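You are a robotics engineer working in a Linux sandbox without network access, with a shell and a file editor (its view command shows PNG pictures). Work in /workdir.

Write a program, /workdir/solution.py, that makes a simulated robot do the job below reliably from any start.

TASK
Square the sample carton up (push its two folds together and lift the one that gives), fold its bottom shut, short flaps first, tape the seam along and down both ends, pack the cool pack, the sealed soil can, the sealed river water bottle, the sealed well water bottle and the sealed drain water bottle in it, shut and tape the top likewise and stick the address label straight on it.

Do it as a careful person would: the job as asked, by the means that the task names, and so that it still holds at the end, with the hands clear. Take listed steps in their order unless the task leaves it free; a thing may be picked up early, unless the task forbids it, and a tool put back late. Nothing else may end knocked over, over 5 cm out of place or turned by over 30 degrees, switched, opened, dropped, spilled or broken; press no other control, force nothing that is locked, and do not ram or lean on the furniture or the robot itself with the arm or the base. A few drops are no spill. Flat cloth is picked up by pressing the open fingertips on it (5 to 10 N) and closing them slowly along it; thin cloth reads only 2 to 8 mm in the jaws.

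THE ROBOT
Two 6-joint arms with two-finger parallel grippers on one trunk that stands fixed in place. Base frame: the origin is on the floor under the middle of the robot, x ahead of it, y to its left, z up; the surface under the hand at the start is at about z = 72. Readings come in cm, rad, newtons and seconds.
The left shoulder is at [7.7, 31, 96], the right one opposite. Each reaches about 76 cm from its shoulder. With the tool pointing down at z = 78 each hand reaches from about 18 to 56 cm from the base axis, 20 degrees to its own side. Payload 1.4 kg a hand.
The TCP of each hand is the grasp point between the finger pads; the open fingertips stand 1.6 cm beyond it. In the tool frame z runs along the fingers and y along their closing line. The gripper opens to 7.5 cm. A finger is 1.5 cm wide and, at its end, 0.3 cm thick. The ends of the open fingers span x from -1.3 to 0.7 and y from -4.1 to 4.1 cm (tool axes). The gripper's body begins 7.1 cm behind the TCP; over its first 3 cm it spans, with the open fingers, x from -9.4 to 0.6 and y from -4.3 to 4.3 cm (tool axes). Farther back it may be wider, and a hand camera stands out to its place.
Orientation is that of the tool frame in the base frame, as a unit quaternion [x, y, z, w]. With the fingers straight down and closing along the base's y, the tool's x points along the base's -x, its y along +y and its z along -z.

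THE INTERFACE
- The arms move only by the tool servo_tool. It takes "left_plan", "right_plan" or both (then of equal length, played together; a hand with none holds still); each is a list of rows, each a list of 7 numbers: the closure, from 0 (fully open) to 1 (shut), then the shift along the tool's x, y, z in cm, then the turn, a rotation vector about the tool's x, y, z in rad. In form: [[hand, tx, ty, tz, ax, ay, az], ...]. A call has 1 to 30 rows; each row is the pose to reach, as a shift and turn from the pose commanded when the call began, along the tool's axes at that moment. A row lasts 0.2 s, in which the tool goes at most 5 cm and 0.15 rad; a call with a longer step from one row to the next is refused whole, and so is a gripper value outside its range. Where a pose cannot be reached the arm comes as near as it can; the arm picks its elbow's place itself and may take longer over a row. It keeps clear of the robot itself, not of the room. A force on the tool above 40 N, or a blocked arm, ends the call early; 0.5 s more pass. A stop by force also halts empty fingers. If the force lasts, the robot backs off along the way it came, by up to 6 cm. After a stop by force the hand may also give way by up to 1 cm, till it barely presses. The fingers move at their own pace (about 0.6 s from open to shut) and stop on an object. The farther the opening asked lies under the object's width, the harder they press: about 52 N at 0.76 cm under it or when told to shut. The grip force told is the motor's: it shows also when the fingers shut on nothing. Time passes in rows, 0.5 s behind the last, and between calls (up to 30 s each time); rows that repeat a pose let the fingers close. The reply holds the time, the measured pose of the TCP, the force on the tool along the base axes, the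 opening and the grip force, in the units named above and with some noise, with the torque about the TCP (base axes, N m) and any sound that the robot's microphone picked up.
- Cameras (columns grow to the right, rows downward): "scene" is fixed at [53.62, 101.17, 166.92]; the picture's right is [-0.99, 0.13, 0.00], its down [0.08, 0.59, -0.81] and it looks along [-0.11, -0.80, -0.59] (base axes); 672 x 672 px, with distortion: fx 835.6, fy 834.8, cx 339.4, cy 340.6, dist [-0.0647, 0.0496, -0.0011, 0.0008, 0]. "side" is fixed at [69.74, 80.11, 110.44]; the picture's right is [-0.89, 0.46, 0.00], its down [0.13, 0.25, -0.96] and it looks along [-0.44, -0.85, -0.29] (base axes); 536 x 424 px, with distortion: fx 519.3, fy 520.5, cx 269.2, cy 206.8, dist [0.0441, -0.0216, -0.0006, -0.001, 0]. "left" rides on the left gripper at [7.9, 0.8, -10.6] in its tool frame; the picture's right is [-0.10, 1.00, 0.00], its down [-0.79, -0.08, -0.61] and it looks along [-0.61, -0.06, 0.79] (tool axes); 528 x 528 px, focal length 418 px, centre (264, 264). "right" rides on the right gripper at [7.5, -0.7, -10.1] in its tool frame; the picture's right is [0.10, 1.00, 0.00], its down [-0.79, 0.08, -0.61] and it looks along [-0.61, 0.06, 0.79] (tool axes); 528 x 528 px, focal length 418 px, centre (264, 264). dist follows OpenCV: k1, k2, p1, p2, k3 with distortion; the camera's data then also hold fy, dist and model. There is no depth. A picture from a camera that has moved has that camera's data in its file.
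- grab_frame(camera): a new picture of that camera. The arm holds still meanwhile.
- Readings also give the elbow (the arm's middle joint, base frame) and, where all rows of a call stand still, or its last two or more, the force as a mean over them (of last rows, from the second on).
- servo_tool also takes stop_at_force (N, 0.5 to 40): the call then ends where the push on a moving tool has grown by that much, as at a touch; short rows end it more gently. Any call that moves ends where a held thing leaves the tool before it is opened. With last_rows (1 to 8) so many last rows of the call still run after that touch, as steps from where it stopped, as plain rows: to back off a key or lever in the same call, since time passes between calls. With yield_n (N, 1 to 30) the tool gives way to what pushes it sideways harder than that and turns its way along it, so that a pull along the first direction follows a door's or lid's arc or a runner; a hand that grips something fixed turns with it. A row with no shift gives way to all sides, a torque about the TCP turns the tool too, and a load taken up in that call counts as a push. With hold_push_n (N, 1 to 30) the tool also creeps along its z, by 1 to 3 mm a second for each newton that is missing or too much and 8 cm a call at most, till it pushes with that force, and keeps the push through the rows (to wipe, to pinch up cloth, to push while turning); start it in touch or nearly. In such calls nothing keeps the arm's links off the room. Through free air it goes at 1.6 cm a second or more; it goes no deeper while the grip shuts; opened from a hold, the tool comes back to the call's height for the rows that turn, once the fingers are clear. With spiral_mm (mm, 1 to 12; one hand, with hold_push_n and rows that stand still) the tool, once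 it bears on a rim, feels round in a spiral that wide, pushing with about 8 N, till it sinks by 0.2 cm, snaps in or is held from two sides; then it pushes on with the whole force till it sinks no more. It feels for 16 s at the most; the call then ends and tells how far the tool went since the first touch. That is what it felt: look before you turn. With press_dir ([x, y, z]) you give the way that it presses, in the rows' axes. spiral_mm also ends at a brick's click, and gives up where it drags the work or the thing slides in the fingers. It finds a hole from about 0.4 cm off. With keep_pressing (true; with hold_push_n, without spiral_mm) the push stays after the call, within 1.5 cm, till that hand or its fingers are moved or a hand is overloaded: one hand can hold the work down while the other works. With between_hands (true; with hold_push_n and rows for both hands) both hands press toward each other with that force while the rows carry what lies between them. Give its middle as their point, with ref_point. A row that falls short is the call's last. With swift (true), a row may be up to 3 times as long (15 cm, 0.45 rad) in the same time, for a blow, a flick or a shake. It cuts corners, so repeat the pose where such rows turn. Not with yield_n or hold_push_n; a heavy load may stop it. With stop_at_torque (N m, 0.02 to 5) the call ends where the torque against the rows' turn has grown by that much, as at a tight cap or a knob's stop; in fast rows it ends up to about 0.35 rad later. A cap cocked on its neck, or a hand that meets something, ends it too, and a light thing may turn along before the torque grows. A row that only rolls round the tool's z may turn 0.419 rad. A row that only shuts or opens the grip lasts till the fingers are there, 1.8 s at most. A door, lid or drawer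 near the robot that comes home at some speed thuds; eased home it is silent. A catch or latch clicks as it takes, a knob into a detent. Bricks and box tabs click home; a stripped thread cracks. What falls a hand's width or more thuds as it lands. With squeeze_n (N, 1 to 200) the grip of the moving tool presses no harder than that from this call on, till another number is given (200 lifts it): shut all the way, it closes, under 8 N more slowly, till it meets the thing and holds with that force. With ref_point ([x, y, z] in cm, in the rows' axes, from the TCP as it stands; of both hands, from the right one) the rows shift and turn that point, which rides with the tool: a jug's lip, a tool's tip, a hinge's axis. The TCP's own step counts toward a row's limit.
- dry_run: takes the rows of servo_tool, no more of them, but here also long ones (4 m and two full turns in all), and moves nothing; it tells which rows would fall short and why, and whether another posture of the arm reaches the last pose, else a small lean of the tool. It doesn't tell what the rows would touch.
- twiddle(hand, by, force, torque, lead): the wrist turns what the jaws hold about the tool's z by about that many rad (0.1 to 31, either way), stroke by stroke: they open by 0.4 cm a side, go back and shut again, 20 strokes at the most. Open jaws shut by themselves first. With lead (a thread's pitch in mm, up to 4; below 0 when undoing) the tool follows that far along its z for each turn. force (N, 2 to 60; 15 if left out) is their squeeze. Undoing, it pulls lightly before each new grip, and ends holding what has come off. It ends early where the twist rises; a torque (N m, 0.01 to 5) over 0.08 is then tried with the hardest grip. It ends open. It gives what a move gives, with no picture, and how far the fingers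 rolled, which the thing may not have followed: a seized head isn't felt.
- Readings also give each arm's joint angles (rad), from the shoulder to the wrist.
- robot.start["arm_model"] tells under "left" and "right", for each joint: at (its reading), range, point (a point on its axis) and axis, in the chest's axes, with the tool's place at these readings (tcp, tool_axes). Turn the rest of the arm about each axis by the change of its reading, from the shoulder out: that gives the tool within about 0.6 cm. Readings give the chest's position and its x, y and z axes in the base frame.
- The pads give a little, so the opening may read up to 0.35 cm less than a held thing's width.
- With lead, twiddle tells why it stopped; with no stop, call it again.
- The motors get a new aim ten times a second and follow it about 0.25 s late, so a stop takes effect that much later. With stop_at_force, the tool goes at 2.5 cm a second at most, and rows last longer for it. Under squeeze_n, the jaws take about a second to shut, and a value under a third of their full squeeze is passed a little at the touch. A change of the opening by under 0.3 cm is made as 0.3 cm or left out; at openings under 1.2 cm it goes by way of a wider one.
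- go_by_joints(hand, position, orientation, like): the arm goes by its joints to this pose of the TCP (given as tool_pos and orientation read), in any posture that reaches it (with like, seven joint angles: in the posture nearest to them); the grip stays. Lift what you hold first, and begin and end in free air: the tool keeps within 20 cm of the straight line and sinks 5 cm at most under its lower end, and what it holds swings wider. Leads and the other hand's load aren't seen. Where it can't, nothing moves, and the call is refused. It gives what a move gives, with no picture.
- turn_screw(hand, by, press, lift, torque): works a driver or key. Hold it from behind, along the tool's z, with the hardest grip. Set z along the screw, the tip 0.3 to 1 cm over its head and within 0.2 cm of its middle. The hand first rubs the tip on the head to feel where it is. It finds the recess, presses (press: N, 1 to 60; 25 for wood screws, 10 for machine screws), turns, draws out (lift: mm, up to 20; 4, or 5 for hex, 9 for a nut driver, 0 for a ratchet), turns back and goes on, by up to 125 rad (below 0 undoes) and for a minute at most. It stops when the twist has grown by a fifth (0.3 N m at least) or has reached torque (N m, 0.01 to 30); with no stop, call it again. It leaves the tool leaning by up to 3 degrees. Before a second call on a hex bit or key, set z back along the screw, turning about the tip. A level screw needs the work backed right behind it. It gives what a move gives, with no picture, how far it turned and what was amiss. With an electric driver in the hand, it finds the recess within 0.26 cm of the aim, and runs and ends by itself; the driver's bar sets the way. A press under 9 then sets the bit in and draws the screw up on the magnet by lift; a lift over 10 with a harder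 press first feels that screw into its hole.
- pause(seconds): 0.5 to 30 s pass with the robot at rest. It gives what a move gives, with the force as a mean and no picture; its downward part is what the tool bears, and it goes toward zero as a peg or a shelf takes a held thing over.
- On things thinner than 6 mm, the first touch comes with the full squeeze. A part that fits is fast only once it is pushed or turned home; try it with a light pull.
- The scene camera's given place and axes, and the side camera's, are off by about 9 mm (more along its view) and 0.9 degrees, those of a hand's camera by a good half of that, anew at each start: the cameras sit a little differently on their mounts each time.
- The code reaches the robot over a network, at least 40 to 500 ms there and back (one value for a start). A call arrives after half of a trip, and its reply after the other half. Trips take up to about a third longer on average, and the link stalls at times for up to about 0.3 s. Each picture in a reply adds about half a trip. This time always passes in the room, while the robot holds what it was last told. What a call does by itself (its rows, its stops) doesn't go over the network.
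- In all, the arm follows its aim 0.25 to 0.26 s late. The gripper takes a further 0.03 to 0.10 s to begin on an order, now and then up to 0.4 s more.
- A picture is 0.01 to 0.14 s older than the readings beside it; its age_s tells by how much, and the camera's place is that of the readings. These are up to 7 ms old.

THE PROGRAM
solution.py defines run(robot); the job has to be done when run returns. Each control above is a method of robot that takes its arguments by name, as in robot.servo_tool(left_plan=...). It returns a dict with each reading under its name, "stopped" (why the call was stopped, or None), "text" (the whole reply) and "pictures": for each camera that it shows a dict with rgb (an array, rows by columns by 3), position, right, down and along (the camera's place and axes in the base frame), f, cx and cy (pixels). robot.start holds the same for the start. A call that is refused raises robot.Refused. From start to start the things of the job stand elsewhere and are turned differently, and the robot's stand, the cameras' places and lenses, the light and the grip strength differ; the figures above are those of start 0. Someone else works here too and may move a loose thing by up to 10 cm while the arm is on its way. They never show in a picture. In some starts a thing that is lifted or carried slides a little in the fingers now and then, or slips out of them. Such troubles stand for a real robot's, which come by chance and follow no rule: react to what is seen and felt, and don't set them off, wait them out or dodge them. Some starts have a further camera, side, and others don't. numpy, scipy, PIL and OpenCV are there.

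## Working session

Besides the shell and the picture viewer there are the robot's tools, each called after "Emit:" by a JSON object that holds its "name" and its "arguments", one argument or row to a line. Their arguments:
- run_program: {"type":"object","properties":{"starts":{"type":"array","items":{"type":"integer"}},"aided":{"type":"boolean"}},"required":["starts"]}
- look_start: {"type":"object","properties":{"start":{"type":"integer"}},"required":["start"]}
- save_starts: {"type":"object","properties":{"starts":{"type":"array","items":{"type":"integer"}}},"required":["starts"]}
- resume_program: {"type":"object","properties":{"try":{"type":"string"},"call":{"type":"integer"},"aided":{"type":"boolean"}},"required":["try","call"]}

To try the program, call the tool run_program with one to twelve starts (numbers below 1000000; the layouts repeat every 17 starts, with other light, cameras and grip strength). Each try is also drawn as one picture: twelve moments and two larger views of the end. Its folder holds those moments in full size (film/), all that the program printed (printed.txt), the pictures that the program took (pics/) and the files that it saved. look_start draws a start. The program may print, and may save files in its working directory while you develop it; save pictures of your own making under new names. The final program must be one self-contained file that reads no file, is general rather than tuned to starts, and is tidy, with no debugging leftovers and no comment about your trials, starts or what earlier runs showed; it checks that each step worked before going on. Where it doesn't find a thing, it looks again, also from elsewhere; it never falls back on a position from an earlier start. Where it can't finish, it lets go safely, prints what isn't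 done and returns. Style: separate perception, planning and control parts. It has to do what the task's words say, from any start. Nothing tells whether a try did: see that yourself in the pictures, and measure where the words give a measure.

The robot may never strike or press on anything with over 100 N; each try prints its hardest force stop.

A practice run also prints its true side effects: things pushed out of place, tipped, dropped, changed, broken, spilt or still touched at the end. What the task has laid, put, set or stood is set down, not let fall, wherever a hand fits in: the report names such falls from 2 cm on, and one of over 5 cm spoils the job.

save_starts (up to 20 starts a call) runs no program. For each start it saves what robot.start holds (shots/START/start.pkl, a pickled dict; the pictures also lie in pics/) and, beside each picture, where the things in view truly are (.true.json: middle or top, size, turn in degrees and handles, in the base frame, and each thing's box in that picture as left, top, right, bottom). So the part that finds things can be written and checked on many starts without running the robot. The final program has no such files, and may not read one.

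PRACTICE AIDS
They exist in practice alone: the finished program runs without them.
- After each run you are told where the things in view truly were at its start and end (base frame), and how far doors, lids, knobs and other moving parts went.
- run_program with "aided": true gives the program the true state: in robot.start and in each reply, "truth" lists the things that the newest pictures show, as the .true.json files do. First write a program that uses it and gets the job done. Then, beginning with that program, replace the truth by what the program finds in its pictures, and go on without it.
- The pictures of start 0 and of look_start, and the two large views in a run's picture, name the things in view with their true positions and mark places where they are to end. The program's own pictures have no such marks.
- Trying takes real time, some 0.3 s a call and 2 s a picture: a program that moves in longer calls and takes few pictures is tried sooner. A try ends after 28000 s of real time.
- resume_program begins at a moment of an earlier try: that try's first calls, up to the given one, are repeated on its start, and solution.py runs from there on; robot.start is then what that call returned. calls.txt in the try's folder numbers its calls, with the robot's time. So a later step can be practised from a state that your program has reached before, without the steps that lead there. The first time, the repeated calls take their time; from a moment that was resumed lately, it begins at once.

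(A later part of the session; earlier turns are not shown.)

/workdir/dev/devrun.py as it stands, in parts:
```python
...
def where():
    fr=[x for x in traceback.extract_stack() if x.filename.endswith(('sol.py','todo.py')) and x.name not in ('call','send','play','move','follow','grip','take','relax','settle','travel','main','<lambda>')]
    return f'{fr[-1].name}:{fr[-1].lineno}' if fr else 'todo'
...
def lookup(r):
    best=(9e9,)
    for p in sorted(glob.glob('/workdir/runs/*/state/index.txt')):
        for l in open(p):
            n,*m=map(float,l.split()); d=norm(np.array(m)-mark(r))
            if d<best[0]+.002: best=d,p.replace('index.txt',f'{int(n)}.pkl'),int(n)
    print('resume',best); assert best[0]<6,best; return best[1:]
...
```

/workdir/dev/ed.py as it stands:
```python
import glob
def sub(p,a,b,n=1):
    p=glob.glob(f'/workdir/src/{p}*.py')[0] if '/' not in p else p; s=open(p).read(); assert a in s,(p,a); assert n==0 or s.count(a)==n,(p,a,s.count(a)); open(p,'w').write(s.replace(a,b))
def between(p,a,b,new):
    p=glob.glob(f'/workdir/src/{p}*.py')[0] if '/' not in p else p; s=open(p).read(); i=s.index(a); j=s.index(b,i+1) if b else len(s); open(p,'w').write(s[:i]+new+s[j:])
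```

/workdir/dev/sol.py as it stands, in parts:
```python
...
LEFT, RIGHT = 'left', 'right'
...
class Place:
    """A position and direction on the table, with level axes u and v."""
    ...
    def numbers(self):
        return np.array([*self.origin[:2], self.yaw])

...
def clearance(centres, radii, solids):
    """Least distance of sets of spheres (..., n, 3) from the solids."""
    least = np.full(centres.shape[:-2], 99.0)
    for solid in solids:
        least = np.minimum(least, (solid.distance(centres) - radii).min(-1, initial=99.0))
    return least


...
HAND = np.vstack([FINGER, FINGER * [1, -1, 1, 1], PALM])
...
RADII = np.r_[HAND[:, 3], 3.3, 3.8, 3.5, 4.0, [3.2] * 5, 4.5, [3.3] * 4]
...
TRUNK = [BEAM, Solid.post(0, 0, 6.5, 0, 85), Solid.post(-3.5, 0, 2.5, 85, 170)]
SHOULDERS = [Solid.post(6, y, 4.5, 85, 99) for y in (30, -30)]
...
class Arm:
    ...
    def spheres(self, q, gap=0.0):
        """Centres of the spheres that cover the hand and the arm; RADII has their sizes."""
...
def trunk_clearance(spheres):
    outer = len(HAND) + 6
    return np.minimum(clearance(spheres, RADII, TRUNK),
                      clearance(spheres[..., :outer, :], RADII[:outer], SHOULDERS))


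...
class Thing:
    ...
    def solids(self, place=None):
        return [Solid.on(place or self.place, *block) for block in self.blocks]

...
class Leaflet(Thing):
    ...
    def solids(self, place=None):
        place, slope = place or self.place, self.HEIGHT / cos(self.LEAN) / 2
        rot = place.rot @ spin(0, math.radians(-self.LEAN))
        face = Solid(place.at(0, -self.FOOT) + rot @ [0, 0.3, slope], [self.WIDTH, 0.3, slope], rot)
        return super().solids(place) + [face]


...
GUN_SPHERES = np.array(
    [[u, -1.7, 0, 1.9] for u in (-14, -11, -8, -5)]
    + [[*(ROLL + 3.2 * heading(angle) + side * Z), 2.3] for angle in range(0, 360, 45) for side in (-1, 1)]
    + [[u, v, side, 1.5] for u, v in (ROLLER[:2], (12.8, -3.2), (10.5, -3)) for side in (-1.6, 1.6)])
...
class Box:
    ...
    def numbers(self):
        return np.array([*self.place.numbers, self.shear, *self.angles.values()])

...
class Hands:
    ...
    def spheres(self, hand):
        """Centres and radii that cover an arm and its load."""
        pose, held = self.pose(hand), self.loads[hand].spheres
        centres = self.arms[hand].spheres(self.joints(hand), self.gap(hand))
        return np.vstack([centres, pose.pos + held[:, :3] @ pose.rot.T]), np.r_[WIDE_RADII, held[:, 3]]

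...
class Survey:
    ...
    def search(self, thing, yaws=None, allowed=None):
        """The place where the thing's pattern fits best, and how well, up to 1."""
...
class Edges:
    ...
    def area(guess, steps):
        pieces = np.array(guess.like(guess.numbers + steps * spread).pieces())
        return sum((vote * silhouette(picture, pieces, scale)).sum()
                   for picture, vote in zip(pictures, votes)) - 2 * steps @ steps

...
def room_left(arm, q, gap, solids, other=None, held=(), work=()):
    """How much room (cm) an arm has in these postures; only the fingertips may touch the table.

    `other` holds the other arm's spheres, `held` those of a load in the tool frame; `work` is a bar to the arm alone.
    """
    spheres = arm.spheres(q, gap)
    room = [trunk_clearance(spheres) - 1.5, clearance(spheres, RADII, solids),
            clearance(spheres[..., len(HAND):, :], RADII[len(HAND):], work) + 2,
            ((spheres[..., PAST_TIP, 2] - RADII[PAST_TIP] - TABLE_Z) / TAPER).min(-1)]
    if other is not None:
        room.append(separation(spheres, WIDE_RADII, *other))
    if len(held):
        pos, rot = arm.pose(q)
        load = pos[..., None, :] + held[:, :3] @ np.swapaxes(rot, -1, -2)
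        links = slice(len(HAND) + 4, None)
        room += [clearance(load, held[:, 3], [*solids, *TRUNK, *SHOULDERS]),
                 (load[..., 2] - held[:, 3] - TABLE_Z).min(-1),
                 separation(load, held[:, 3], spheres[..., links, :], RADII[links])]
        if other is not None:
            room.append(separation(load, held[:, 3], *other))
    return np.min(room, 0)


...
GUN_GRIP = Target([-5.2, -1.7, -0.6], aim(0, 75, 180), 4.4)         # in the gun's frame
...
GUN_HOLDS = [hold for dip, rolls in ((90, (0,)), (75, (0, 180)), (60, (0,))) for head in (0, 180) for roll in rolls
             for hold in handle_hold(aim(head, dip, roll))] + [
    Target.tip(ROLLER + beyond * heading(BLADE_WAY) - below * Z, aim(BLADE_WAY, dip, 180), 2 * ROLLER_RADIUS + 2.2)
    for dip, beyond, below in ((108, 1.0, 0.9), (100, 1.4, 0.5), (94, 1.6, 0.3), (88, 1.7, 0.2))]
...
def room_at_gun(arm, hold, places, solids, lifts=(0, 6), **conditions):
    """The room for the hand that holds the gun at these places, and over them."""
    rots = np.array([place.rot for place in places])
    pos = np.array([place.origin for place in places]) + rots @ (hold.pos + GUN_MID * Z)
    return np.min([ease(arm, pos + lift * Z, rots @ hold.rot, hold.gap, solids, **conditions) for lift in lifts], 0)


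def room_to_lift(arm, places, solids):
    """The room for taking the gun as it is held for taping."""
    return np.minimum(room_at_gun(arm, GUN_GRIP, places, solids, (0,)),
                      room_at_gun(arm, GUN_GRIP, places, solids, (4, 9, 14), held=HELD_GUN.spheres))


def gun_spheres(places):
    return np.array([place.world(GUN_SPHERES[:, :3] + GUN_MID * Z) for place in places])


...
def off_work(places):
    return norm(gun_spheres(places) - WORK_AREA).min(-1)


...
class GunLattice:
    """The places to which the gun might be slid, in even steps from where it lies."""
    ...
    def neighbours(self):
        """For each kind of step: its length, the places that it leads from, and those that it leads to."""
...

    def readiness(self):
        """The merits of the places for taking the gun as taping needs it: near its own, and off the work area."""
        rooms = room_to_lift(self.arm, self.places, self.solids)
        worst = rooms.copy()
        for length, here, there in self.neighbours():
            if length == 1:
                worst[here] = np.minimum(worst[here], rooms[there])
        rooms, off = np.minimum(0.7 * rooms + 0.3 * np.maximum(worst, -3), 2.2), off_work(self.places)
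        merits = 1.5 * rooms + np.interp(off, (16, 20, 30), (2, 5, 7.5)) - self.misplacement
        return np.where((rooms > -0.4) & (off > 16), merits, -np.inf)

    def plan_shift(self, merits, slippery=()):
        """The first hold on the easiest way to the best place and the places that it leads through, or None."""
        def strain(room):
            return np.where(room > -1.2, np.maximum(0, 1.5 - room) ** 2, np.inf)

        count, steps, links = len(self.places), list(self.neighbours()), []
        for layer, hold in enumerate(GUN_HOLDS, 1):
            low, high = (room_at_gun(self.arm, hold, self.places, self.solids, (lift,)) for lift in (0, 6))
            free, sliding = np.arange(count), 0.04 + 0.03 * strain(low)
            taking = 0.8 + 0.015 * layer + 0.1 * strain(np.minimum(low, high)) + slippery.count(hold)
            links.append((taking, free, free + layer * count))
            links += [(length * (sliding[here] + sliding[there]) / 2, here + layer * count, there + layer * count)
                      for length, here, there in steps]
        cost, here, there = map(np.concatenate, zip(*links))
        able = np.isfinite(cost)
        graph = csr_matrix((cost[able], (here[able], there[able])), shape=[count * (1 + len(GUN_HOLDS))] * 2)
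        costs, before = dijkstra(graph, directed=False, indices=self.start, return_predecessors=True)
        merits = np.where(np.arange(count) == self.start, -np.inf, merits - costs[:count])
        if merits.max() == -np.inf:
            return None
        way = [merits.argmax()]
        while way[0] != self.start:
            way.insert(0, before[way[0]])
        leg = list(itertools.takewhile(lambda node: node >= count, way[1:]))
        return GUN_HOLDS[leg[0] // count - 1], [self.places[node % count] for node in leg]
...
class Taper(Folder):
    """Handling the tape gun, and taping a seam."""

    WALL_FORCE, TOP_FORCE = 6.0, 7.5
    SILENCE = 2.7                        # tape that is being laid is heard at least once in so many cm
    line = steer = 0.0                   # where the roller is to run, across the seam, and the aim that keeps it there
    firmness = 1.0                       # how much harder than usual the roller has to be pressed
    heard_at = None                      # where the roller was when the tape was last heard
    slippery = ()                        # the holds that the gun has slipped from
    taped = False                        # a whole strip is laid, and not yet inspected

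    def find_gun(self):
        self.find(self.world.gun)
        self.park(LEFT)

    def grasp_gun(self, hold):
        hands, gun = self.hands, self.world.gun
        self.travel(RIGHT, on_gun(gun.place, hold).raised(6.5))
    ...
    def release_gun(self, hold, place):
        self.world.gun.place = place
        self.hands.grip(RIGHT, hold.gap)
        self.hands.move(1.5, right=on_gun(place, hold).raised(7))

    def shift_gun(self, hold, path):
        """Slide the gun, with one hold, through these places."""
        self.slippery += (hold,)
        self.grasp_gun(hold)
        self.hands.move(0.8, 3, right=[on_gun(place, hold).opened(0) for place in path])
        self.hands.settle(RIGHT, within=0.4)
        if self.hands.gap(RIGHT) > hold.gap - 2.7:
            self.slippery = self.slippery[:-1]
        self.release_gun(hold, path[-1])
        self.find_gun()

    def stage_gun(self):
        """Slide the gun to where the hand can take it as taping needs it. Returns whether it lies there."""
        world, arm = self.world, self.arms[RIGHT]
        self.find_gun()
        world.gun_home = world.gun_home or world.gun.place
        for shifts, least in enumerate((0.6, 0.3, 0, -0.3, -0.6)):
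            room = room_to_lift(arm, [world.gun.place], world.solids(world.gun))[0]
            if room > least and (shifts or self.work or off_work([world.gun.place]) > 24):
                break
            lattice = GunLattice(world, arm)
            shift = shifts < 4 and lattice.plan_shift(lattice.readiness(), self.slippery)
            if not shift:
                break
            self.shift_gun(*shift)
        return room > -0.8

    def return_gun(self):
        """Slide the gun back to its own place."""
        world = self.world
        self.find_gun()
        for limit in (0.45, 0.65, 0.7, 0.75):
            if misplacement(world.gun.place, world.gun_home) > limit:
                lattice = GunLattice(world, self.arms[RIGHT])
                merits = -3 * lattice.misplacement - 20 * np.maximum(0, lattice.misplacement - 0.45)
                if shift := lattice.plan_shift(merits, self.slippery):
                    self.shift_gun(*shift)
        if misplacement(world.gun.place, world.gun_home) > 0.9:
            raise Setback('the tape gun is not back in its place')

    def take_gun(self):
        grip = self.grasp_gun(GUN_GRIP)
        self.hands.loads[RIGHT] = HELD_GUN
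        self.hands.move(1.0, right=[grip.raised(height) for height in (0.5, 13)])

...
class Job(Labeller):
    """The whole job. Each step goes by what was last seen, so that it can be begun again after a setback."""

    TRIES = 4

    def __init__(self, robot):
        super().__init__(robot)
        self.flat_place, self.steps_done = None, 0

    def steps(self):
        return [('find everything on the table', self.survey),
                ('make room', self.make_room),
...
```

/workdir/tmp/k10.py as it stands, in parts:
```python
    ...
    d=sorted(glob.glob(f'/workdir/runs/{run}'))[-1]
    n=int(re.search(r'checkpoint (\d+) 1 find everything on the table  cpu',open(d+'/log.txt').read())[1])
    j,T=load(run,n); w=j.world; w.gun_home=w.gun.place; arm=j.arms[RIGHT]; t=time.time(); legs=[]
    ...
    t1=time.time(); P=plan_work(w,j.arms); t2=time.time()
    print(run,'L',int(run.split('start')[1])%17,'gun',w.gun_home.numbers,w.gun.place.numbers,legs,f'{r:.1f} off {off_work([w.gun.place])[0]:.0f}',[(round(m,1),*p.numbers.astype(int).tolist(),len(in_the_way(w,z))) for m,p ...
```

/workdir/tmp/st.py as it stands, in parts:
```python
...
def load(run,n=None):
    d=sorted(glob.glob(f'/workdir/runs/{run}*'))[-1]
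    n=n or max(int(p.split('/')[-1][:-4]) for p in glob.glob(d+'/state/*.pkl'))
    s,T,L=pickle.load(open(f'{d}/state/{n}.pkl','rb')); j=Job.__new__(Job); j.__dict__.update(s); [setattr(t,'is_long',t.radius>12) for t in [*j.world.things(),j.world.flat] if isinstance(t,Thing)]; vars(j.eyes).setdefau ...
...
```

```bash
cd /workdir; grep -n "find tape gun\|checkpoint\|Setback\|shift_gun\|^F " runs/143_start114/log.txt | cut -c1-150 | head -70; tail -5 runs/143_start114/printed.txt | cut -c1-300; cat tmp/m2.py
```

```text
25:== checkpoint 43 1 find everything on the table  cpu=14 t=113
27:   find tape gun [ 10.3 -36.8 322.1] err [-1.4 -0.2 -2.9] [0.66, 0.98]
32:#53 shift_gun:3183 R 26,-37,75 e-0.2,0.1,-0.1 a1 g2.3 
33:#54 shift_gun:3183 R 32,-35,75 e-0.5,0.1,-0.2 a1 g2.3 
34:#55 shift_gun:3184 R 32,-35,75 e-0.2,-0.0,-0.2 a1 g2.3 
38:   find tape gun [ 20.7 -41.6 409.2] err [-1.8 -0.2 -0.8] [0.92, 0.64]
86:F [ 40.   0. -93.] W [ 40.  -8. -52.] gun [ 20.7 -41.6 409.2] [ 10.3 -36.8 322.1]
88:== checkpoint 114 2 make room  cpu=44 t=310
133:== checkpoint 154 3 square the carton up  cpu=2 t=414
151:== checkpoint 168 4 stand it up  cpu=1 t=452
233:== checkpoint 223 5 fold the short bottom flaps  cpu=2 t=571
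274:== checkpoint 252 6 fold the long bottom flaps  cpu=1 t=644
277:   find tape gun [ 20.8 -41.7 408.8] err [-1.7 -0.3 -1.2] [0.73, 0.61]
284:#267 shift_gun:3183 R 39,-28,74 e-0.2,-0.0,-0.2 a0 g2.3 
289:   find tape gun [ 26.9 -35.  408.5] err [-1.8 -0.1 -1.5] [0.84, 0.4]
294:#279 shift_gun:3183 R 24,-30,73 e0.4,0.1,0.1 a1 g2.2 
298:   find tape gun [ 22.8 -25.7 454.2] err [-1.7 -0.1 -0.8] [0.48, 0.4]
311:Setback while trying to tape the bottom: the tape gun is not where it was
328:   find tape gun [ 22.7 -25.8 453.8] err [-1.8 -0.2 -1.2] [0.47, 0.43]
334:#326 shift_gun:3183 R 25,-32,73 e-0.1,0.3,0.0 a1 g2.2 
335:#327 shift_gun:3183 R 19,-44,73 e-0.3,-0.0,0.1 a1 g2.2 
339:   find tape gun [ 15.1 -46.8 558.9] err [-2.3 -0.5 -1.1] [0.67, 0.67]
344:#339 shift_gun:3183 R 23,-31,73 e-0.2,0.0,-0.1 a0 g2.2 
348:   find tape gun [ 22.6 -36.2 610.4] err [-1.8 -0.7 -1.6] [0.88, 0.59]
427:== checkpoint 427 7 tape the bottom  cpu=30 t=1102
429:   find tape gun [ 22.7 -36.3 611.7] err [-1.7 -0.8 -1.3] [0.8, 0.54]
462:== checkpoint 461 8 turn the box over  cpu=3 t=1190
464:   find tape gun [ 22.2 -36.4 611.7] err [-2.2 -0.9 -1.3] [0.87, 0.55]
466:   find tape gun [ 22.2 -36.3 611.6] err [-2.2 -0.8 -1.4] [0.88, 0.5]
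481:   find tape gun [ 22.8 -36.3 611.4] err [-1.6 -0.8 -1.6] [0.86, 0.56]
510:   find tape gun [ 22.6 -36.4 611.5] err [-1.8 -0.9 -1.5] [0.79, 0.55]
526:   find tape gun [ 22.6 -36.3 611.5] err [-1.8 -0.8 -1.5] [0.78, 0.56]
542:Setback while trying to pack the samples: the river water bottle is not to be seen
551:   find tape gun [ 22.5 -36.4 611.6] err [-1.9 -0.9 -1.4] [0.59, 0.51]
576:Setback while trying to pack the samples: the river water bottle is not to be seen
585:   find tape gun [ 22.6 -36.4 612. ] err [-1.8 -0.9 -1. ] [0.59, 0.61]
608:Setback while trying to pack the samples: the river water bottle is not to be seen
617:   find tape gun [ 22.6 -36.4 611.8] err [-1.8 -0.9 -1.2] [0.78, 0.55]
625:   find tape gun [ 22.6 -36.3 611.8] err [-1.8 -0.8 -1.2] [0.57, 0.55]
645:Setback while trying to pack the samples: the river water bottle is not to be seen
647:== checkpoint 710 8 pack the samples FAILED cpu=26 t=1722
654:   find tape gun [ 22.7 -36.2 611.5] err [-1.7 -0.7 -1.5] [0.86, 0.54]
660:#727 shift_gun:3183 R 22,-31,73 e0.2,-0.1,0.1 a0 g2.2 
664:   find tape gun [ 23.1 -36.4 618.9] err [-1.8 -0.8 -1.1] [0.82, 0.49]
670:#740 shift_gun:3183 R 17,-48,75 e-0.1,0.2,-0.0 a1 g2.3 
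674:   find tape gun [ 13.2 -34.8 664.6] err [-1.4 -0.2 -2.4] [0.83, 0.61]
680:#754 shift_gun:3183 R 18,-48,75 e0.4,0.2,0.1 a5 g2.3 STOP the arm cannot go there
690:== checkpoint 763 end t=1839
from st import *
j,T=load(sys.argv[1],int(sys.argv[2])); w=j.world; arm=j.arms[RIGHT]
if len(sys.argv)>3: w.flat.place=Place(60,40,0); w.carton=w.flat
print('gun',w.gun.place.numbers,'flat',w.flat.place.numbers,'leaf',w.leaflet.place.numbers,'table',w.table.place.numbers,w.table.half)
xs=np.arange(6,42,1.5);ys=np.arange(-19,-58,-1.5);yaws=np.arange(0,360,5)
places=[Place(x,y,a) for y in ys for x in xs for a in yaws]
fit=gun_fits(w,places)
sol_=w.solids(w.gun)
r=np.full(len(places),-9.); P=list(itertools.compress(places,fit)); r[fit]=room_to_lift(arm,P,sol_)
off=np.zeros(len(places)); off[fit]=off_work(P)
r=r.reshape(len(ys),len(xs),-1); off=off.reshape(r.shape)
for lim in (19,12):
  rr=np.where(off>lim,r,-9)
  print('off>',lim); print('     '+''.join(f'{x:8.1f}' for x in xs))
  for y,row in zip(ys,rr):
    print(f'{y:5.1f}'+''.join((f'{c.max():4.1f}/{yaws[c.argmax()]:3.0f}' if c.max()>-1 else '       -' if c.max()>-9 else '        ') for c in row).rstrip())
p=Place(21,-41,46.8); t=on_gun(p,GUN_GRIP)
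print(inspect.getsource(why) if 0 else '')
```

```bash
cd /workdir/dev; python3 - <<'EOF'
from ed import *
sub('e_',"room = [trunk_clearance(spheres) - 1.5, clearance(spheres, RADII, solids),","room = [trunk_clearance(arm.spheres(q - arm.offset, gap)) - 1.5, clearance(spheres, RADII, solids),")
EOF
./build; cd ../tmp; python3 m2.py 143_start112 43 | head -28 | cut -c1-150;  python3 m2.py 143_start114 43 | head -28| cut -c1-150; grep -n trunk_clearance ../src/*.py
```

```text
gun [ 11.8 -36.6 324.3] flat [  32.1    1.6 -128.4] leaf [  36.3  -51.3 -134.4] table [ 42. -17. -45.] [32.4 55.3]
off> 19
          6.0     7.5     9.0    10.5    12.0    13.5    15.0    16.5    18.0    19.5    21.0    22.5    24.0    25.5    27.0    28.5    30.0    31.5 
-19.0
-20.5
-22.0       -
-23.5       -       -       -
-25.0       -       -       -
-26.5       -       -       -       -       -
-28.0       -       -       -       -       -       -       -
-29.5       -       -       -       -       -       -       -       -
-31.0       -       -       -       -       -       -       -       -       -       -
-32.5       -       -       -       -       -       -       -       -       -       -       -       -
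-34.0       -       -       -       -       -       -       -       -       -       -       -       -
-35.5       -       -       -       -       -       -       -       -       -       -       -       -
-37.0       -       -       -       -       -       -       -       -       -       -       -       -
-38.5       -       -       -       -       -       -       -       -       -       -       -       -       -
-40.0       -       -       -       -       -       -       -       -       -       -       --0.4/225       -
-41.5       -       -       -       -       -       -       -       -       --0.5/ 55 0.0/ 60-0.4/ 55
-43.0       -       -       -       -       -       -       -       -       --0.3/ 50 0.6/ 55
-44.5       -       -       -       -       -       -       -       -       --0.5/ 55
-46.0       -       -       -       -       -       --0.6/205-0.5/215-0.4/205
-47.5       -       -       -       -       -       --0.1/200-0.0/210
-49.0       -       -       -       -       -       --0.6/205       -
-50.5       -       -       -       -       -       -       -
-52.0       -       -       -       --0.1/ 75-0.3/ 65
-53.5       -       -       -       -       -
-55.0       -       -       -       -       -
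gun [ 10.  -36.8 323. ] flat [  39.2   -8.5 -157.8] leaf [  36.6  -49.8 -137.8] table [ 41.  -18.6 -47.3] [32.4 54.9]
off> 19
          6.0     7.5     9.0    10.5    12.0    13.5    15.0    16.5    18.0    19.5    21.0    22.5    24.0    25.5    27.0    28.5    30.0    31.5 
-19.0       -
-20.5       -       -
-22.0       -       -
-23.5       -       -
-25.0       -       -       -
-26.5       -       -       -
-28.0       -       -       -       -
-29.5       -       -       -       -
-31.0       -       -       -       -       -
-32.5       -       -       -       -       -       -
-34.0       -       -       -       -       -       -       -
-35.5       -       -       -       -       -       -       -       -       -
-37.0       -       -       -       -       -       -       -       -       -       -       -       -       -
-38.5       -       -       -       -       -       -       -       -       -       -       -       -       -
-40.0       -       -       -       -       -       -       -       -       -       -       --0.6/ 55-0.5/ 50
-41.5       -       -       -       -       -       -       -       -       --0.3/ 50 0.2/ 50-0.0/ 50
-43.0       -       -       -       -       -       -       -       -       --0.3/ 50-0.1/ 50
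-44.5       -       -       -       -       -       -       -       -       -
-46.0       -       -       -       -       --0.6/205-0.5/220-0.4/205
-47.5       -       -       -       - 0.0/190 0.4/195 0.6/205       -
-49.0       -       -       -       --0.1/195 0.4/200       -
-50.5       -       -       -       --0.5/200       -
-52.0       -       -       --0.3/ 70 0.0/ 65
-53.5       -       -       --0.6/ 75 0.6/ 75
-55.0       -       -       -       -
../src/b_robot.py:138:def trunk_clearance(spheres):
../src/e_planning.py:54:    room = [trunk_clearance(arm.spheres(q - arm.offset, gap)) - 1.5, clearance(spheres, RADII, solids),
```

```bash
cd /workdir/tmp; cat > m6.py <<'EOF'
from st import *
j,T=load(sys.argv[1],int(sys.argv[2])); w=j.world; arm=j.arms[RIGHT]
print('gun',w.gun.place.numbers,'flat',w.flat.place.numbers,'leaf',w.leaflet.place.numbers,'feeder',w.feeder.place.numbers)
xs=np.arange(16.5,33,1.5);ys=np.arange(-31,-50,-1.5);yaws=np.arange(20,100,5)
places=[Place(x,y,a) for y in ys for x in xs for a in yaws]
S=w.solids(w.gun,w.carton)
fit=clearance(gun_spheres(places), GUN_SPHERES[:, 3], S)
cart=clearance(gun_spheres(places), GUN_SPHERES[:, 3], w.carton.solids())
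r=room_to_lift(arm,places,S); off=off_work(places)
sc=np.minimum(r,fit).reshape(len(ys),len(xs),-1)
print('     '+''.join(f'{x:19.1f}' for x in xs))
for a,y in enumerate(ys):
    s=''
    for b in range(len(xs)):
        k=sc[a,b].argmax(); i=(a*len(xs)+b)*len(yaws)+k
        s+=f' {yaws[k]:2.0f}:r{r[i]:4.1f}f{fit[i]:3.1f}o{off[i]:2.0f}c{cart[i]:2.0f}' if sc[a,b,k]>-0.3 else ' '*19
    print(f'{y:5.1f}'+s.rstrip())
EOF
python3 m6.py 143_start112 43; python3 m6.py 143_start114 43
```

```text
gun [ 11.8 -36.6 324.3] flat [  32.1    1.6 -128.4] leaf [  36.3  -51.3 -134.4] feeder [ 64.4  -3.5 198.7]
                    16.5               18.0               19.5               21.0               22.5               24.0               25.5               27.0               28.5               30.0               31.5
-31.0                                                                             90:r 0.4f2.3o16c-2 85:r 1.1f2.1o13c-2 80:r 0.8f1.9o11c-2 75:r 0.6f1.9o 9c-2 65:r 0.7f2.7o 8c-2 60:r 1.2f2.7o 8c-1 55:r 1.4f2.8o 8c 0
-32.5                                                                             90:r 0.4f1.5o16c-2 80:r 0.7f2.0o13c-2 75:r 0.6f1.9o11c-2 70:r 0.5f1.8o10c-2 65:r 0.4f1.8o 9c-2 60:r 0.4f1.9o 9c-0 50:r 0.9f2.8o11c 1
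-34.0                                                                             85:r 0.2f1.3o16c-2 75:r 0.3f1.9o13c-2 70:r 0.4f1.8o12c-2 65:r 0.3f1.9o11c-1 60:r 0.2f1.9o11c-1 55:r 0.4f2.0o11c 1 50:r 0.6f1.8o12c 2
-35.5                                                                                                75:r-0.3f1.1o14c-1 65:r 0.2f1.9o13c-1 60:r 0.3f1.9o13c-0 55:r-0.2f2.0o13c 1 50:r-0.2f0.7o14c 2
-37.0                                                                                                                   60:r-0.1f1.9o15c 0 55:r 0.2f2.0o15c 1 50:r-0.1f0.6o16c 2 50:r-0.3f-0.2o15c 3
-38.5                                                                                                                   55:r-0.2f2.0o17c 2 50:r 0.2f0.7o17c 3 50:r-0.3f-0.2o17c 3
-40.0                                                                                                                                      50:r-0.3f-0.2o19c 4
-41.5                                                          60:r 0.0f2.0o21c 5                                       50:r-0.2f-0.2o20c 5
-43.0                                       45:r-0.2f1.6o25c 7 55:r 0.6f2.1o23c 7 50:r 0.5f0.7o23c 6 50:r-0.2f-0.2o22c 6
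-44.5                                       45:r-0.0f0.6o26c 9 50:r 0.7f0.7o25c 8 50:r-0.2f-0.2o24c 8
-46.0                                       50:r-0.3f0.8o27c10 50:r-0.2f-0.2o26c10
-47.5                                       50:r 0.2f-0.1o28c11
-49.0
gun [ 10.  -36.8 323. ] flat [  39.2   -8.5 -157.8] leaf [  36.6  -49.8 -137.8] feeder [ 67.6  -0.4 230. ]
                    16.5               18.0               19.5               21.0               22.5               24.0               25.5               27.0               28.5               30.0               31.5
-31.0                                                                             80:r 0.7f2.7o14c-2 75:r 1.1f2.6o12c-2 70:r 1.2f2.5o10c-2 65:r 1.3f2.6o 8c-2 60:r 1.3f2.6o 8c-2 50:r 1.4f3.8o 9c-2 45:r 2.1f2.6o10c-2
-32.5                                                                             80:r 0.7f1.8o14c-2 70:r 0.8f2.5o12c-2 65:r 0.6f2.5o11c-2 60:r 0.6f2.6o10c-2 55:r 0.9f2.7o10c-2 50:r 1.4f2.8o11c-2 45:r 1.6f1.2o12c-1
-34.0                                                                             75:r 0.1f1.6o14c-2 70:r 0.3f1.6o13c-2 60:r 0.4f2.5o12c-2 60:r 0.2f1.7o11c-2 55:r 0.3f1.8o12c-1 45:r 0.6f0.8o13c-0 45:r 0.6f-0.1o13c 0
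-35.5                                                                                                65:r 0.1f1.6o14c-2 55:r 0.2f2.5o14c-1 55:r 0.2f1.7o13c-1 50:r 0.3f1.8o14c 0 45:r 0.5f-0.2o15c 1
-37.0                                                                                                60:r-0.1f1.6o15c-1 55:r 0.1f1.6o15c 0 50:r 0.3f1.8o16c 1 45:r 0.4f-0.2o17c 2
-38.5                                                                                                                   50:r 0.2f1.7o18c 2 45:r 0.3f-0.3o18c 3
-40.0                                                          60:r-0.2f1.4o19c 1
-41.5                                       50:r-0.3f3.1o23c 2 50:r 0.2f2.3o22c 3 50:r-0.0f1.5o21c 3
-43.0                                       40:r 0.3f0.1o26c 4 45:r 1.0f0.2o24c 5
-44.5                                       45:r-0.0f0.2o26c 5
-46.0
-47.5
-49.0
```

```bash
cd /workdir/dev; python3 - <<'EOF'
from ed import *
sub('e_',"room = [trunk_clearance(arm.spheres(q - arm.offset, gap)) - 1.5, clearance(spheres, RADII, solids),",
 "room = [room_at_trunk(arm, q, gap), clearance(spheres, RADII, solids),")
between('b_robot',"def trunk_clearance(spheres):",None,'''def room_at_trunk(arm, q, gap):
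    """The robot keeps clear of itself by the joints' readings, and allows nothing less."""
    spheres, outer = arm.spheres(q - arm.offset, gap), len(HAND) + 6
    free = np.minimum(clearance(spheres, RADII, TRUNK), clearance(spheres[..., :outer, :], RADII[:outer], SHOULDERS))
    return np.minimum(free - 1.5, 4 * (free - 1.2))


''')
sub('g_gun','''    def readiness(self):
        """The merits of the places for taking the gun as taping needs it: near its own, and off the work area."""
        rooms = room_to_lift(self.arm, self.places, self.solids)
        worst = rooms.copy()
        for length, here, there in self.neighbours():
            if length == 1:
                worst[here] = np.minimum(worst[here], rooms[there])
        rooms, off = np.minimum(0.7 * rooms + 0.3 * np.maximum(worst, -3), 2.2), off_work(self.places)
        merits = 1.5 * rooms + np.interp(off, (16, 20, 30), (2, 5, 7.5)) - self.misplacement
        return np.where((rooms > -0.4) & (off > 16), merits, -np.inf)
''','''    def readiness(self, fumbles=0):
        """The merits of the places for taking the gun as taping needs it: near its own, and off the work area.

        fumbles: how often that has failed where the gun lies.
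        """
        rooms, off = room_to_lift(self.arm, self.places, self.solids), off_work(self.places)
        rooms[self.start] -= fumbles
        worst = rooms.copy()
        for length, here, there in self.neighbours():
            if length == 1:
                worst[here] = np.minimum(worst[here], rooms[there])
        worst[self.start] = rooms[self.start]
        merits = (np.interp(0.7 * rooms + 0.3 * np.maximum(worst, -2), (-1, 0, 2.2), (-3.5, 0, 3.3))
                  + np.interp(off, (15, 20, 30), (1.5, 5, 7.5)) - self.misplacement)
        return np.where((rooms > -0.3) & (off > 15), merits, -np.inf)
''')
sub('g_gun','''"""The first hold on the easiest way to the best place and the places that it leads through, or None."""''',
 '''"""The first hold on the easiest way to the best place, and the places that it leads through; None to stay."""''')
sub('g_gun',"+ slippery.count(hold)","+ 2 * slippery.count(hold)")
sub('g_gun','''        merits = np.where(np.arange(count) == self.start, -np.inf, merits - costs[:count])
        if merits.max() == -np.inf:
''','''        merits = merits - costs[:count]
        if merits.max() == merits[self.start]:
''')
between('n_','    def stage_gun(self):','    def return_gun(self):','''    def stage_gun(self):
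        """Slide the gun to where the hand can take it as taping needs it. Returns whether it lies there."""
        world, arm = self.world, self.arms[RIGHT]
        self.find_gun()
        world.gun_home = world.gun_home or world.gun.place
        for shifts, least in enumerate((0.6, 0.3, 0.1, -0.1, -0.3, -0.6)):
            room = room_to_lift(arm, [world.gun.place], world.solids(world.gun))[0]
            if room > least + self.fumbles and (shifts or self.work or off_work([world.gun.place]) > 24):
                break
            lattice = GunLattice(world, arm)
            shift = shifts < 5 and lattice.plan_shift(lattice.readiness(self.fumbles), self.slippery)
            if not shift:
                break
            self.shift_gun(*shift)
        return room > -0.8

''')
sub('n_',"    taped = False  ","    fumbles = 0                          # how often the gun could not be taken where it lies\n    taped = False  ")
sub('n_','''        self.release_gun(hold, path[-1])
''','''        self.fumbles = 0
        self.release_gun(hold, path[-1])
''')
sub('n_','''        grip = self.grasp_gun(GUN_GRIP)
''','''        self.fumbles += 1
        grip = self.grasp_gun(GUN_GRIP)
        self.fumbles = 0
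''')
sub('z_',"TRIES = 4","TRIES = 6")
EOF
./build; grep -n "trunk_clearance" ../src/*.py plan.py devrun.py; cat > ../tmp/m7.py <<'EOF'
from st import *
import re
rng=np.random.default_rng(int(sys.argv[1]))
for run in sys.argv[2:]:
  d=glob.glob('/workdir/runs/'+run)[0]
  n=int(re.search(r'checkpoint (\d+) 1 find everything on the table  cpu',open(d+'/log.txt').read())[1])
  for rep in range(2):
    j,T=load(run,n); w=j.world; w.gun_home=w.gun.place=Place(*(w.gun.place.numbers+rep*rng.normal(0,[.3,.3,3]))); arm=j.arms[RIGHT]; legs=[]
    for shifts,least in enumerate((0.6, 0.3, 0.1, -0.1, -0.3, -0.6)):
        r=room_to_lift(arm,[w.gun.place],w.solids(w.gun))[0]
        if r>least and (shifts or off_work([w.gun.place])>24): break
        L=GunLattice(w,arm); s=shifts<5 and L.plan_shift(L.readiness())
        if not s: legs.append('stay'); break
        w.gun.place=Place(*(s[1][-1].numbers+rng.normal(0,[.3,.3,2]))); legs.append((GUN_HOLDS.index(s[0]),s[1][-1].numbers.round().astype(int).tolist(),round(float(room_at_gun(arm,s[0],s[1],L.solids,(0,)).min()),1)))
    print(run,'L',int(run.split('start')[1])%17,w.gun_home.numbers,legs,f'{r:.1f} off {off_work([w.gun.place])[0]:.0f}',flush=True)
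EOF
cd ../tmp; (python3 m7.py 1 141_start78 142_start95 143_start112 > a1.txt & python3 m7.py 2 141_start80 142_start97 143_start114 > a2.txt; wait); cat a1.txt a2.txt
```

```text
141_start78 L 10 [ 11.5 -36.7 326.2] [(9, [21, -43, 416], 0.1), 'stay'] 0.0 off 22
141_start78 L 10 [ 11.4 -36.5 327.3] [(9, [20, -42, 417], 0.2), 'stay'] 0.3 off 22
142_start95 L 10 [ 11.8 -36.4 323.1] [(9, [21, -44, 413], 0.0)] 0.5 off 24
142_start95 L 10 [ 11.6 -36.5 323.1] [(9, [21, -44, 413], 0.1)] 0.5 off 23
143_start112 L 10 [ 11.8 -36.6 324.3] [(9, [21, -43, 414], -0.1)] 0.5 off 22
143_start112 L 10 [ 12.5 -36.9 323.1] [(8, [21, -43, 413], -0.2), 'stay'] 0.2 off 22
141_start80 L 12 [ 10.  -37.1 321.9] [(10, [20, -42, 412], -0.8), 'stay'] -0.2 off 21
141_start80 L 12 [  9.9 -36.8 322.8] [(10, [20, -41, 413], -0.8), 'stay'] 0.2 off 22
142_start97 L 12 [ 10.1 -37.  321.4] [(10, [12, -52, 426], -1.1), 'stay'] -0.2 off 34
142_start97 L 12 [ 10.2 -37.2 323.9] ['stay'] -9.3 off 35
143_start114 L 12 [ 10.  -36.8 323. ] [(10, [21, -41, 413], -1.1), 'stay'] 0.1 off 21
143_start114 L 12 [  9.5 -37.4 318.5] [(10, [13, -52, 423], -0.9)] 0.4 off 34grep: plan.py: No such file or directory
```

```bash
cd /workdir/dev; python3 - <<'EOF'
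from ed import *
between('b_robot',"def room_at_trunk(arm, q, gap):",None,'''def trunk_clearance(arm, q, gap):
    """The robot keeps clear of itself by the joints' readings."""
    spheres, outer = arm.spheres(q - arm.offset, gap), len(HAND) + 6
    return np.minimum(clearance(spheres, RADII, TRUNK),
                      clearance(spheres[..., :outer, :], RADII[:outer], SHOULDERS))


''')
sub('e_',"room_at_trunk(arm, q, gap)","trunk_clearance(arm, q, gap) - 1.5")
EOF
./build; cd ../tmp; (python3 m7.py 1 141_start78 142_start95 143_start112 > a1.txt & python3 m7.py 2 141_start80 142_start97 143_start114 > a2.txt; wait); cat a1.txt a2.txt
```

```text
141_start78 L 10 [ 11.5 -36.7 326.2] [(9, [21, -43, 409], 0.1), 'stay'] 0.2 off 23
141_start78 L 10 [ 11.4 -36.5 327.3] [(9, [20, -42, 410], 0.2)] 0.5 off 23
142_start95 L 10 [ 11.8 -36.4 323.1] [(9, [21, -44, 413], 0.0)] 0.5 off 24
142_start95 L 10 [ 11.6 -36.5 323.1] [(9, [21, -44, 413], 0.1)] 0.5 off 23
143_start112 L 10 [ 11.8 -36.6 324.3] [(9, [21, -43, 414], -0.1)] 0.5 off 22
143_start112 L 10 [ 12.5 -36.9 323.1] [(8, [21, -43, 413], -0.2), 'stay'] 0.2 off 22
141_start80 L 12 [ 10.  -37.1 321.9] [(10, [20, -42, 412], -0.8), 'stay'] -0.2 off 21
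141_start80 L 12 [  9.9 -36.8 322.8] [(10, [20, -41, 413], -0.8), 'stay'] 0.2 off 22
142_start97 L 12 [ 10.1 -37.  321.4] [(10, [21, -41, 411], -1.1), 'stay'] -0.0 off 22
142_start97 L 12 [ 10.2 -37.2 323.9] [(9, [13, -52, 421], -1.1), 'stay'] 0.1 off 34
143_start114 L 12 [ 10.  -36.8 323. ] [(10, [21, -41, 413], -1.1), 'stay'] 0.3 off 23
143_start114 L 12 [ 10.3 -36.8 326.2] [(9, [21, -43, 409], -1.0), 'stay'] 0.2 off 23
```

```bash
cd /workdir; cat src/g_layout.py; cat src/o_turn.py | sed -n '/def centre_box/,$p'
```

```text
# ---- where to work

DRIFT = -1.5, 0.9                        # how far squaring up pushes the carton, along u and v
FOOTPRINT = patch((-12, 12), (-8.4, 8.4), 3.0, 2.6)
BERTH = 2.0                              # the further room that the moving carton gets from the items


def as_spheres(points, radius=0.0):
    return np.c_[points, np.full(len(points), radius)]


def room_for(spheres, solids):
    return float(clearance(spheres[:, :3], spheres[:, 3], solids))


def in_the_way(world, zone):
    return [item for item in world.items if room_for(zone, item.solids()) < 1.1]


def all_but_flap(box, side):
    return [panel for index, panel in enumerate(box.panels()) if index != 2 * SIDES.index(side) + 1]


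def box_steps(box):
    """The motions at a standing box, each with what it has to keep clear of."""
    steps = [(motion, {}) for motion in (SKI_ON, *ROLL_LONG.values(), *SHUT_LONG.values())]
    steps += [(TAPE_SEAM, {'held': HELD_GUN.spheres})]
    for hand in HANDS:
        steps += [(FOLD_SHORT[hand], {'work': all_but_flap(box, END[hand])}), (BACK_WALL[hand], {'work': box.panels()})]
    return steps


def plan_holding(world, arms, work):
    """Where both hands can hold the tube square, near the work place, and how much room they have there."""
    box, fixtures = Box(HOME, 90), world.fixtures()
    swings = grid((0, -8, -16, -24, -32), (0, -3))
    places = [work.moved(shift - HALF_LENGTH, yaw=swing).moved(HALF_LENGTH) for swing, shift in swings]
    feet = np.array([place.world(FOOTPRINT) for place in places])
    rooms = np.min([world.table.inset(feet).min(-1) + 1, clearance(feet, 0.0, fixtures)]
                   + [motion.rate(arms[motion.hand], box, fixtures, places)[1]
                      for motion in (*HOLD_SQUARE.values(), FOLD_SHORT[LEFT])], 0)
    best = (np.minimum(rooms, 2.5) + swings @ [0.03, 0.08]).argmax()
    return places[best], rooms[best]


def room_to_pin(arms, box, solids):
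    """The room for the hand that pins the box while the other one tapes it."""
    (style,), (room,) = PIN_DOWN.rate(arms[LEFT], box, solids, other=taping_spheres(arms[RIGHT], box))
    pressing = {LEFT: PIN_DOWN.way(box, *style)[1].pushing(-16 * Z), RIGHT: roller_at(box, -END_U, 1, -3 * Z)}
    left, right = (arms[hand].spheres(arms[hand].pressing(pressing[hand])) for hand in HANDS)
    return min(room, separation(left, RADII, right, RADII) - 1)


def plan_work(world, arms):
    """Places for folding and taping, best first, each with its merit and the spheres it needs free."""
    fixtures, floor = world.fixtures(), patch((-12.5, 12.5), (-12.5, 9), 3.0, 2.6)
    places = [Place(*numbers) for numbers in grid(np.arange(38, 55, 2), np.arange(-28, 1, 2), (-45, -52, -60))]
    places = [place for place in places if world.table.inset(place.world(floor)).min() > 0
              and clearance(place.world(floor), 0.0, fixtures) > 1.5]
    box, rooms = Box(HOME, 90), np.full(len(places), 3.0)
    turning = [(motion, {'work': swing_of(box)}) for motion in TURN_OVER.values()]
    for subject, steps in ((box.upright(), [(REACH_IN, {})] + box_steps(box.upright())),
                           (box, box_steps(box) + turning),
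                           ((after_swing(HOME), box.upright()), [(RAISE_BOX[RIGHT], {})])):
        for motion, conditions in steps:
            taping = motion is TAPE_SEAM                            # the gun is then in the hand
            solids = world.solids(world.carton, *world.items, *[world.gun] * taping)
            if places:
                ease_there = motion.rate(arms[motion.hand], subject, solids, places, **conditions)[1]
                rooms = np.minimum(rooms, ease_there + 1.0 * taping)
                places, rooms = list(itertools.compress(places, rooms > -1)), rooms[rooms > -1]
    rooms = np.minimum(rooms, [min(room_to_pin(arms, taped, fixtures) for taped in (box.at(at), box.at(at).upright()))
                               for at in places])
    plans = []
    for place, room in zip(places, rooms):
        near = [beside for other, beside in zip(places, rooms)
                if other.yaw == place.yaw and other.distance(place) < 2.5]
        holding, room_there = plan_holding(world, arms, place)
        room = min(room_there, 0.6 * room + 0.4 * np.mean((near + [-1] * 4)[:5]))   # the box is never quite in place
        zone = np.vstack([as_spheres(place.world(floor), BERTH), as_spheres(holding.world(FOOTPRINT), BERTH),
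                          TURN_OVER[LEFT].sweep(box.at(place), (0, 22, 0)),
                          TURN_OVER[RIGHT].sweep(box.at(place), (50, 45, 30))])
        plans.append((min(room, 2) + 0.2 * room - 0.3 * len(in_the_way(world, zone)), place, zone))
    return sorted(plans, key=lambda plan: -plan[0])


def plan_last_place(world, arms):
    """The nearest place for the finished box that leaves room to put the gun back."""
    box = world.carton
    shifts = grid(np.arange(-8, 9, 2), np.arange(-8, 17, 2), (0,))
    places, solids = [Place(*numbers) for numbers in box.place.numbers + shifts], world.solids(box)
    feet = np.array([place.world(FOOTPRINT) for place in places])
    rooms = np.min([clearance(feet, 0.0, world.gun.solids(world.gun_home)) - 1, clearance(feet, 0.0, solids) - 1,
                    world.table.inset(feet).min(-1)]
                   + [motion.rate(arms[motion.hand], box.at(HOME), solids, places)[1]
                      for motion in BACK_WALL.values()], 0)
    return places[(np.minimum(rooms, 2) - norm(shifts) / 12).argmax()]


def slide_path(world, goal):
    """Places for the flat carton on its way to a goal, or None."""
    start, outline = world.carton.place.moved(8), border((-19.6, 19.6), (-FLAT_SIDE, FLAT_SIDE), 0.6)
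    end, best = goal.moved(8), (0.1, None)
    for early, bulge in itertools.product((1, 2, 0.5), (ZERO, 5 * start.v, -5 * start.v, -5 * start.u)):
        middles = [Place(*(start.toward(end, share).origin + 4 * share * (1 - share) * bulge)[:2],
                         start.toward(end, share ** early).yaw) for share in np.linspace(0, 1, 9)]
        rooms = clearance(np.array([middle.world(outline) for middle in middles]), 0.0, world.fixtures() + TRUNK)
        room = min(1.5, (rooms + np.linspace(1, 0, 9) ** 4)[1:].min())
        if room > best[0] + 0.2 and world.table.inset(np.array([middle.origin for middle in middles])).min() > 5:
            best = room, [middle.moved(-8) for middle in middles]
    return best[1]


def plan_slide(world, arms, places, solids):
    """The ways of two fingertips, far apart, that press on the flat carton and lead it through these places."""
    spots = grid(np.arange(-9, 27, 7), (-10.5, 0, 10.5), [1.0])
    tips = np.stack([place.world(spots) for place in places], 1)
    styles = grid((0, 30, -30), (70, 55, 88, 104), (0, 60, -60))
    spot, rooms, rots, spheres = np.arange(len(spots)).repeat(3), {}, {}, {}
    for hand, arm in arms.items():
        head, dip, roll = styles.T[:, None, :, None]
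        rot = aim(bearing(tips - arm.base)[:, None] + head, dip, roll)
        room = ease(arm, (tips[:, None] - rot @ TIP)[:, :, ::2], rot[:, :, ::2], 0, solids).min(-1)
        merit = np.minimum(room, 3) - np.linspace(0, 0.3, len(styles))
        style = (merit.reshape(len(spots), 3, -1).argmax(-1) + np.arange(3) * len(styles) // 3).ravel()
        rots[hand], rooms[hand] = rot[spot, style], np.minimum(room[spot, style], world.table.inset(tips).min(1)[spot])
        spheres[hand] = arm.spheres(arm.solve(tips[spot] - rots[hand] @ TIP, rots[hand])[0][:, ::4])
    room, span = np.minimum(rooms[LEFT][:, None], rooms[RIGHT]), norm(spots[spot][:, None] - spots[spot])
    left, right = np.nonzero((room > 0.3) & (span > 12))
    apart = separation(spheres[LEFT][left], WIDE_RADII, spheres[RIGHT][right], WIDE_RADII).min(-1)
    room = np.minimum(room[left, right], apart - 2)
    if not np.any(room > 0.3):
        return None
    best = np.where(room > 0.3, np.minimum(room, 2.5) + np.minimum(span[left, right], 26) / 6, 0).argmax()
    return {hand: [Target.tip(tip, rot, 0) for tip, rot in zip(tips[spot[index]], rots[hand][index])]
            for hand, index in ((LEFT, left[best]), (RIGHT, right[best]))}


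def tube_sweep(lying, standing):
    """Points of the tube on its way from lying to standing."""
    corners = lying.place.local(np.vstack(lying.pieces())) - FLAT_SIDE * Y
    corners = np.vstack([corners, (corners[:, None] + corners[::5]).reshape(-1, 3)[::7] / 2])
    stages = [(lying, 0, 0), (lying, 24, 0)] + carry_stages(lying, standing)
    points = np.vstack([box.place.world(corners @ spin(0, math.radians(tilt)) + FLAT_SIDE * Y) + height * Z
                        for box, tilt, height in stages + [(stages[-1][0], 90, 0)]])
    return np.maximum(points, [-np.inf, -np.inf, TABLE_Z + 2])


def plan_raising(arms, lying, place, solids):
    """How to stand the lying tube up at a place: the room, the hand, its style and the standing tube."""
    best = (-np.inf,)
    for twist in (0, -15, 12, -30):
        standing = Box(place.moved(yaw=twist), lying.shear)
        room = min(3, clearance(tube_sweep(lying, standing), 0.0, solids + TRUNK) + 1,
                   *(Motion(hand, lambda box: [pinch_end(box, hand).opened(5).backed(off) for off in (0, PINCH_HOVER)])
                     .rate(arms[hand], standing, solids)[1][0] for hand in HANDS))
        for hand in HANDS:
            (style,), (ease_of_arm,) = RAISE_BOX[hand].rate(arms[hand], (lying, standing), solids)
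            if min(room, ease_of_arm) > best[0] + 0.2:
                best = min(room, ease_of_arm), hand, style, standing
    return best


def raising_zone(lying, hand, style, standing, berth=BERTH):
    return np.vstack([as_spheres(tube_sweep(lying, standing), berth), FORK_FLAP[hand].sweep(lying, style)])


def plan_squaring(world, arms, work, zone):
    """The place for squaring the carton up, with its merit and all spheres that have to be free."""
    fixtures, sheet = world.fixtures(), patch(FLAT_ENDS, (-FLAT_SIDE, FLAT_SIDE), 0.6, 3.0)
    tips = np.array([[FLAT_ENDS[0] - 3, 0, 0], [FLAT_ENDS[1] + 3, 0, 0], [0, FLAT_SIDE, 0]])
    for step in (1, 0.5):                                           # where places are scarce, they are sought closer
        places = [world.carton.place] + [Place(*numbers).moved(-8) for numbers in grid(
            np.arange(28, 54, 1.5 * step), np.arange(-32, 16, 2 * step), np.arange(-135, -44, 6 * step))]
        places = [place for place in places if world.table.inset(place.world(tips)).min() > 2
                  and world.table.inset(place.world(sheet)).min() > -6 and place.world(sheet)[:, 0].min() > 16.5
                  and clearance(place.world(sheet), 0.0, fixtures) > 0.8]
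        if len(places) > 200:
            break
    if not places:
        return None
    ratings = [motion.rate(arms[motion.hand], HOME, fixtures, places) for motion in (STOP_FOLD, LIFT_FOLD)]
    tube = Box(HOME.moved(*DRIFT), TUBE_SHEAR, True)
    forking = np.maximum(*(FORK_FLAP[hand].rate(arms[hand], tube, fixtures, places)[1] for hand in HANDS))
    rooms = np.min([ratings[0][1], ratings[1][1], forking], 0)

    def merit(place, room, spheres):
        return (min(room, 2) + 0.2 * min(room, 3) - 0.4 * len(in_the_way(world, spheres))
                - place.distance(work) / 60 + 0.4 * (place is world.carton.place))

    plans = []
    for index in np.flatnonzero(rooms > -0.6):
        place = places[index]
        spheres = np.vstack([zone, as_spheres(place.moved(*DRIFT).world(sheet), BERTH),
                             STOP_FOLD.sweep(place, ratings[0][0][index]),
                             LIFT_FOLD.sweep(place, ratings[1][0][index])])
        plans.append((merit(place, rooms[index], spheres), place, rooms[index], spheres))
    best, (holding, _) = None, plan_holding(world, arms, work)
    for bound, place, room, spheres in sorted(plans, key=lambda plan: -plan[0])[:40]:
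        if best and best[0] >= bound:
            break
        lying = Box(place.moved(*DRIFT), TUBE_SHEAR, True)
        raising, hand, style, standing = plan_raising(arms, lying, holding, fixtures)
        path = slide_path(world, place) if raising > -0.6 else None
        if path and plan_slide(world, arms, path[:5], fixtures) and plan_slide(world, arms, path[4:], fixtures):
            spheres = np.vstack([spheres, raising_zone(lying, hand, style, standing),
                                 *(as_spheres(stop.world(sheet), BERTH / 2) for stop in path[1:])])
            if not best or merit(place, min(room, raising), spheres) > best[0]:
                best = merit(place, min(room, raising), spheres), place, spheres
    return best


def plan_layout(world, arms):
    """Where to square up, where to work, and the spheres that the items have to be clear of."""
    tried, best = [], None
    for merit, work, zone in plan_work(world, arms):
        if len(tried) < (2 if best else 6) and all(work.distance(other) > 4 for other in tried):
            tried.append(work)
            squaring = plan_squaring(world, arms, work, zone)
            if squaring and (not best or merit + squaring[0] > best[0]):
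                best = merit + squaring[0], squaring[1], work, squaring[2]
    if not best:
        raise Setback('no room to work in')
    return best[1:]


def plan_labelling(world, arms):
    """The dip at the feeder and the hold on the label that leave the most room, there and at the box."""
    box, feeder = world.carton, world.feeder

    def way(_, dip, hold):
        return peel_label(feeder.place, dip, *hold) + label_way(box, *hold)

    motion = Motion(LEFT, way, (28, 20, 36), LABEL_HOLDS, awkward=lambda dip, hold: hold[0] != 0)
    (style,), (room,) = motion.rate(arms[LEFT], None, world.solids(box, feeder), work=box.solids() + feeder.solids())
    return style, room
    def centre_box(self):
        """Slide the box back to the work place, between a fingertip on each end wall."""
        hands = self.hands
        for _ in range(3):
            box = self.world.carton
            off = max(box.place.distance(self.work) / 2.2, abs(wrap(box.place.yaw - self.work.yaw)) / 7)
            if off < 1 or box.lying:
                return
            goal = box.at(box.place.toward(self.work, min(1, 2.5 / off)))
            styles = {hand: self.style(BACK_WALL[hand], box, work=box.panels()) for hand in HANDS}

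            def clamp(at, index, squeeze=0.0, drag=ZERO):
                return {hand: BACK_WALL[hand].way(at, *styles[hand])[index].pushing(drag - sign * squeeze * at.place.u)
                        for hand, sign in OUTWARD.items()}

            weight = self.CARTON_WEIGHT + sum(item.weight for item in self.world.packed)
            self.approach(**clamp(box, 0))
            hands.move(0.6, **clamp(box, 1))
            hands.move(ramp=0.7, **clamp(box, 1, self.SQUEEZE))
            self.check_clamp()
            self.world.carton = goal
            drag = 0.3 * weight * unit(goal.place.origin - box.place.origin + 1e-6)
            hands.move(0.5, 2, **clamp(goal, 1, self.SQUEEZE, drag))
            hands.move(1.0, ramp=0.7, **{hand: [clamp(goal, 1)[hand], clamp(goal, 0)[hand]] for hand in HANDS})
            self.find_box(1, 3)

    def check_clamp(self):
        lag = self.hands.lag(RIGHT) - self.hands.lag(LEFT)
        if abs(lag @ self.world.carton.place.u) > 2.5 or norm(lag) > 4:
            raise Setback('the carton is not between the hands')
```

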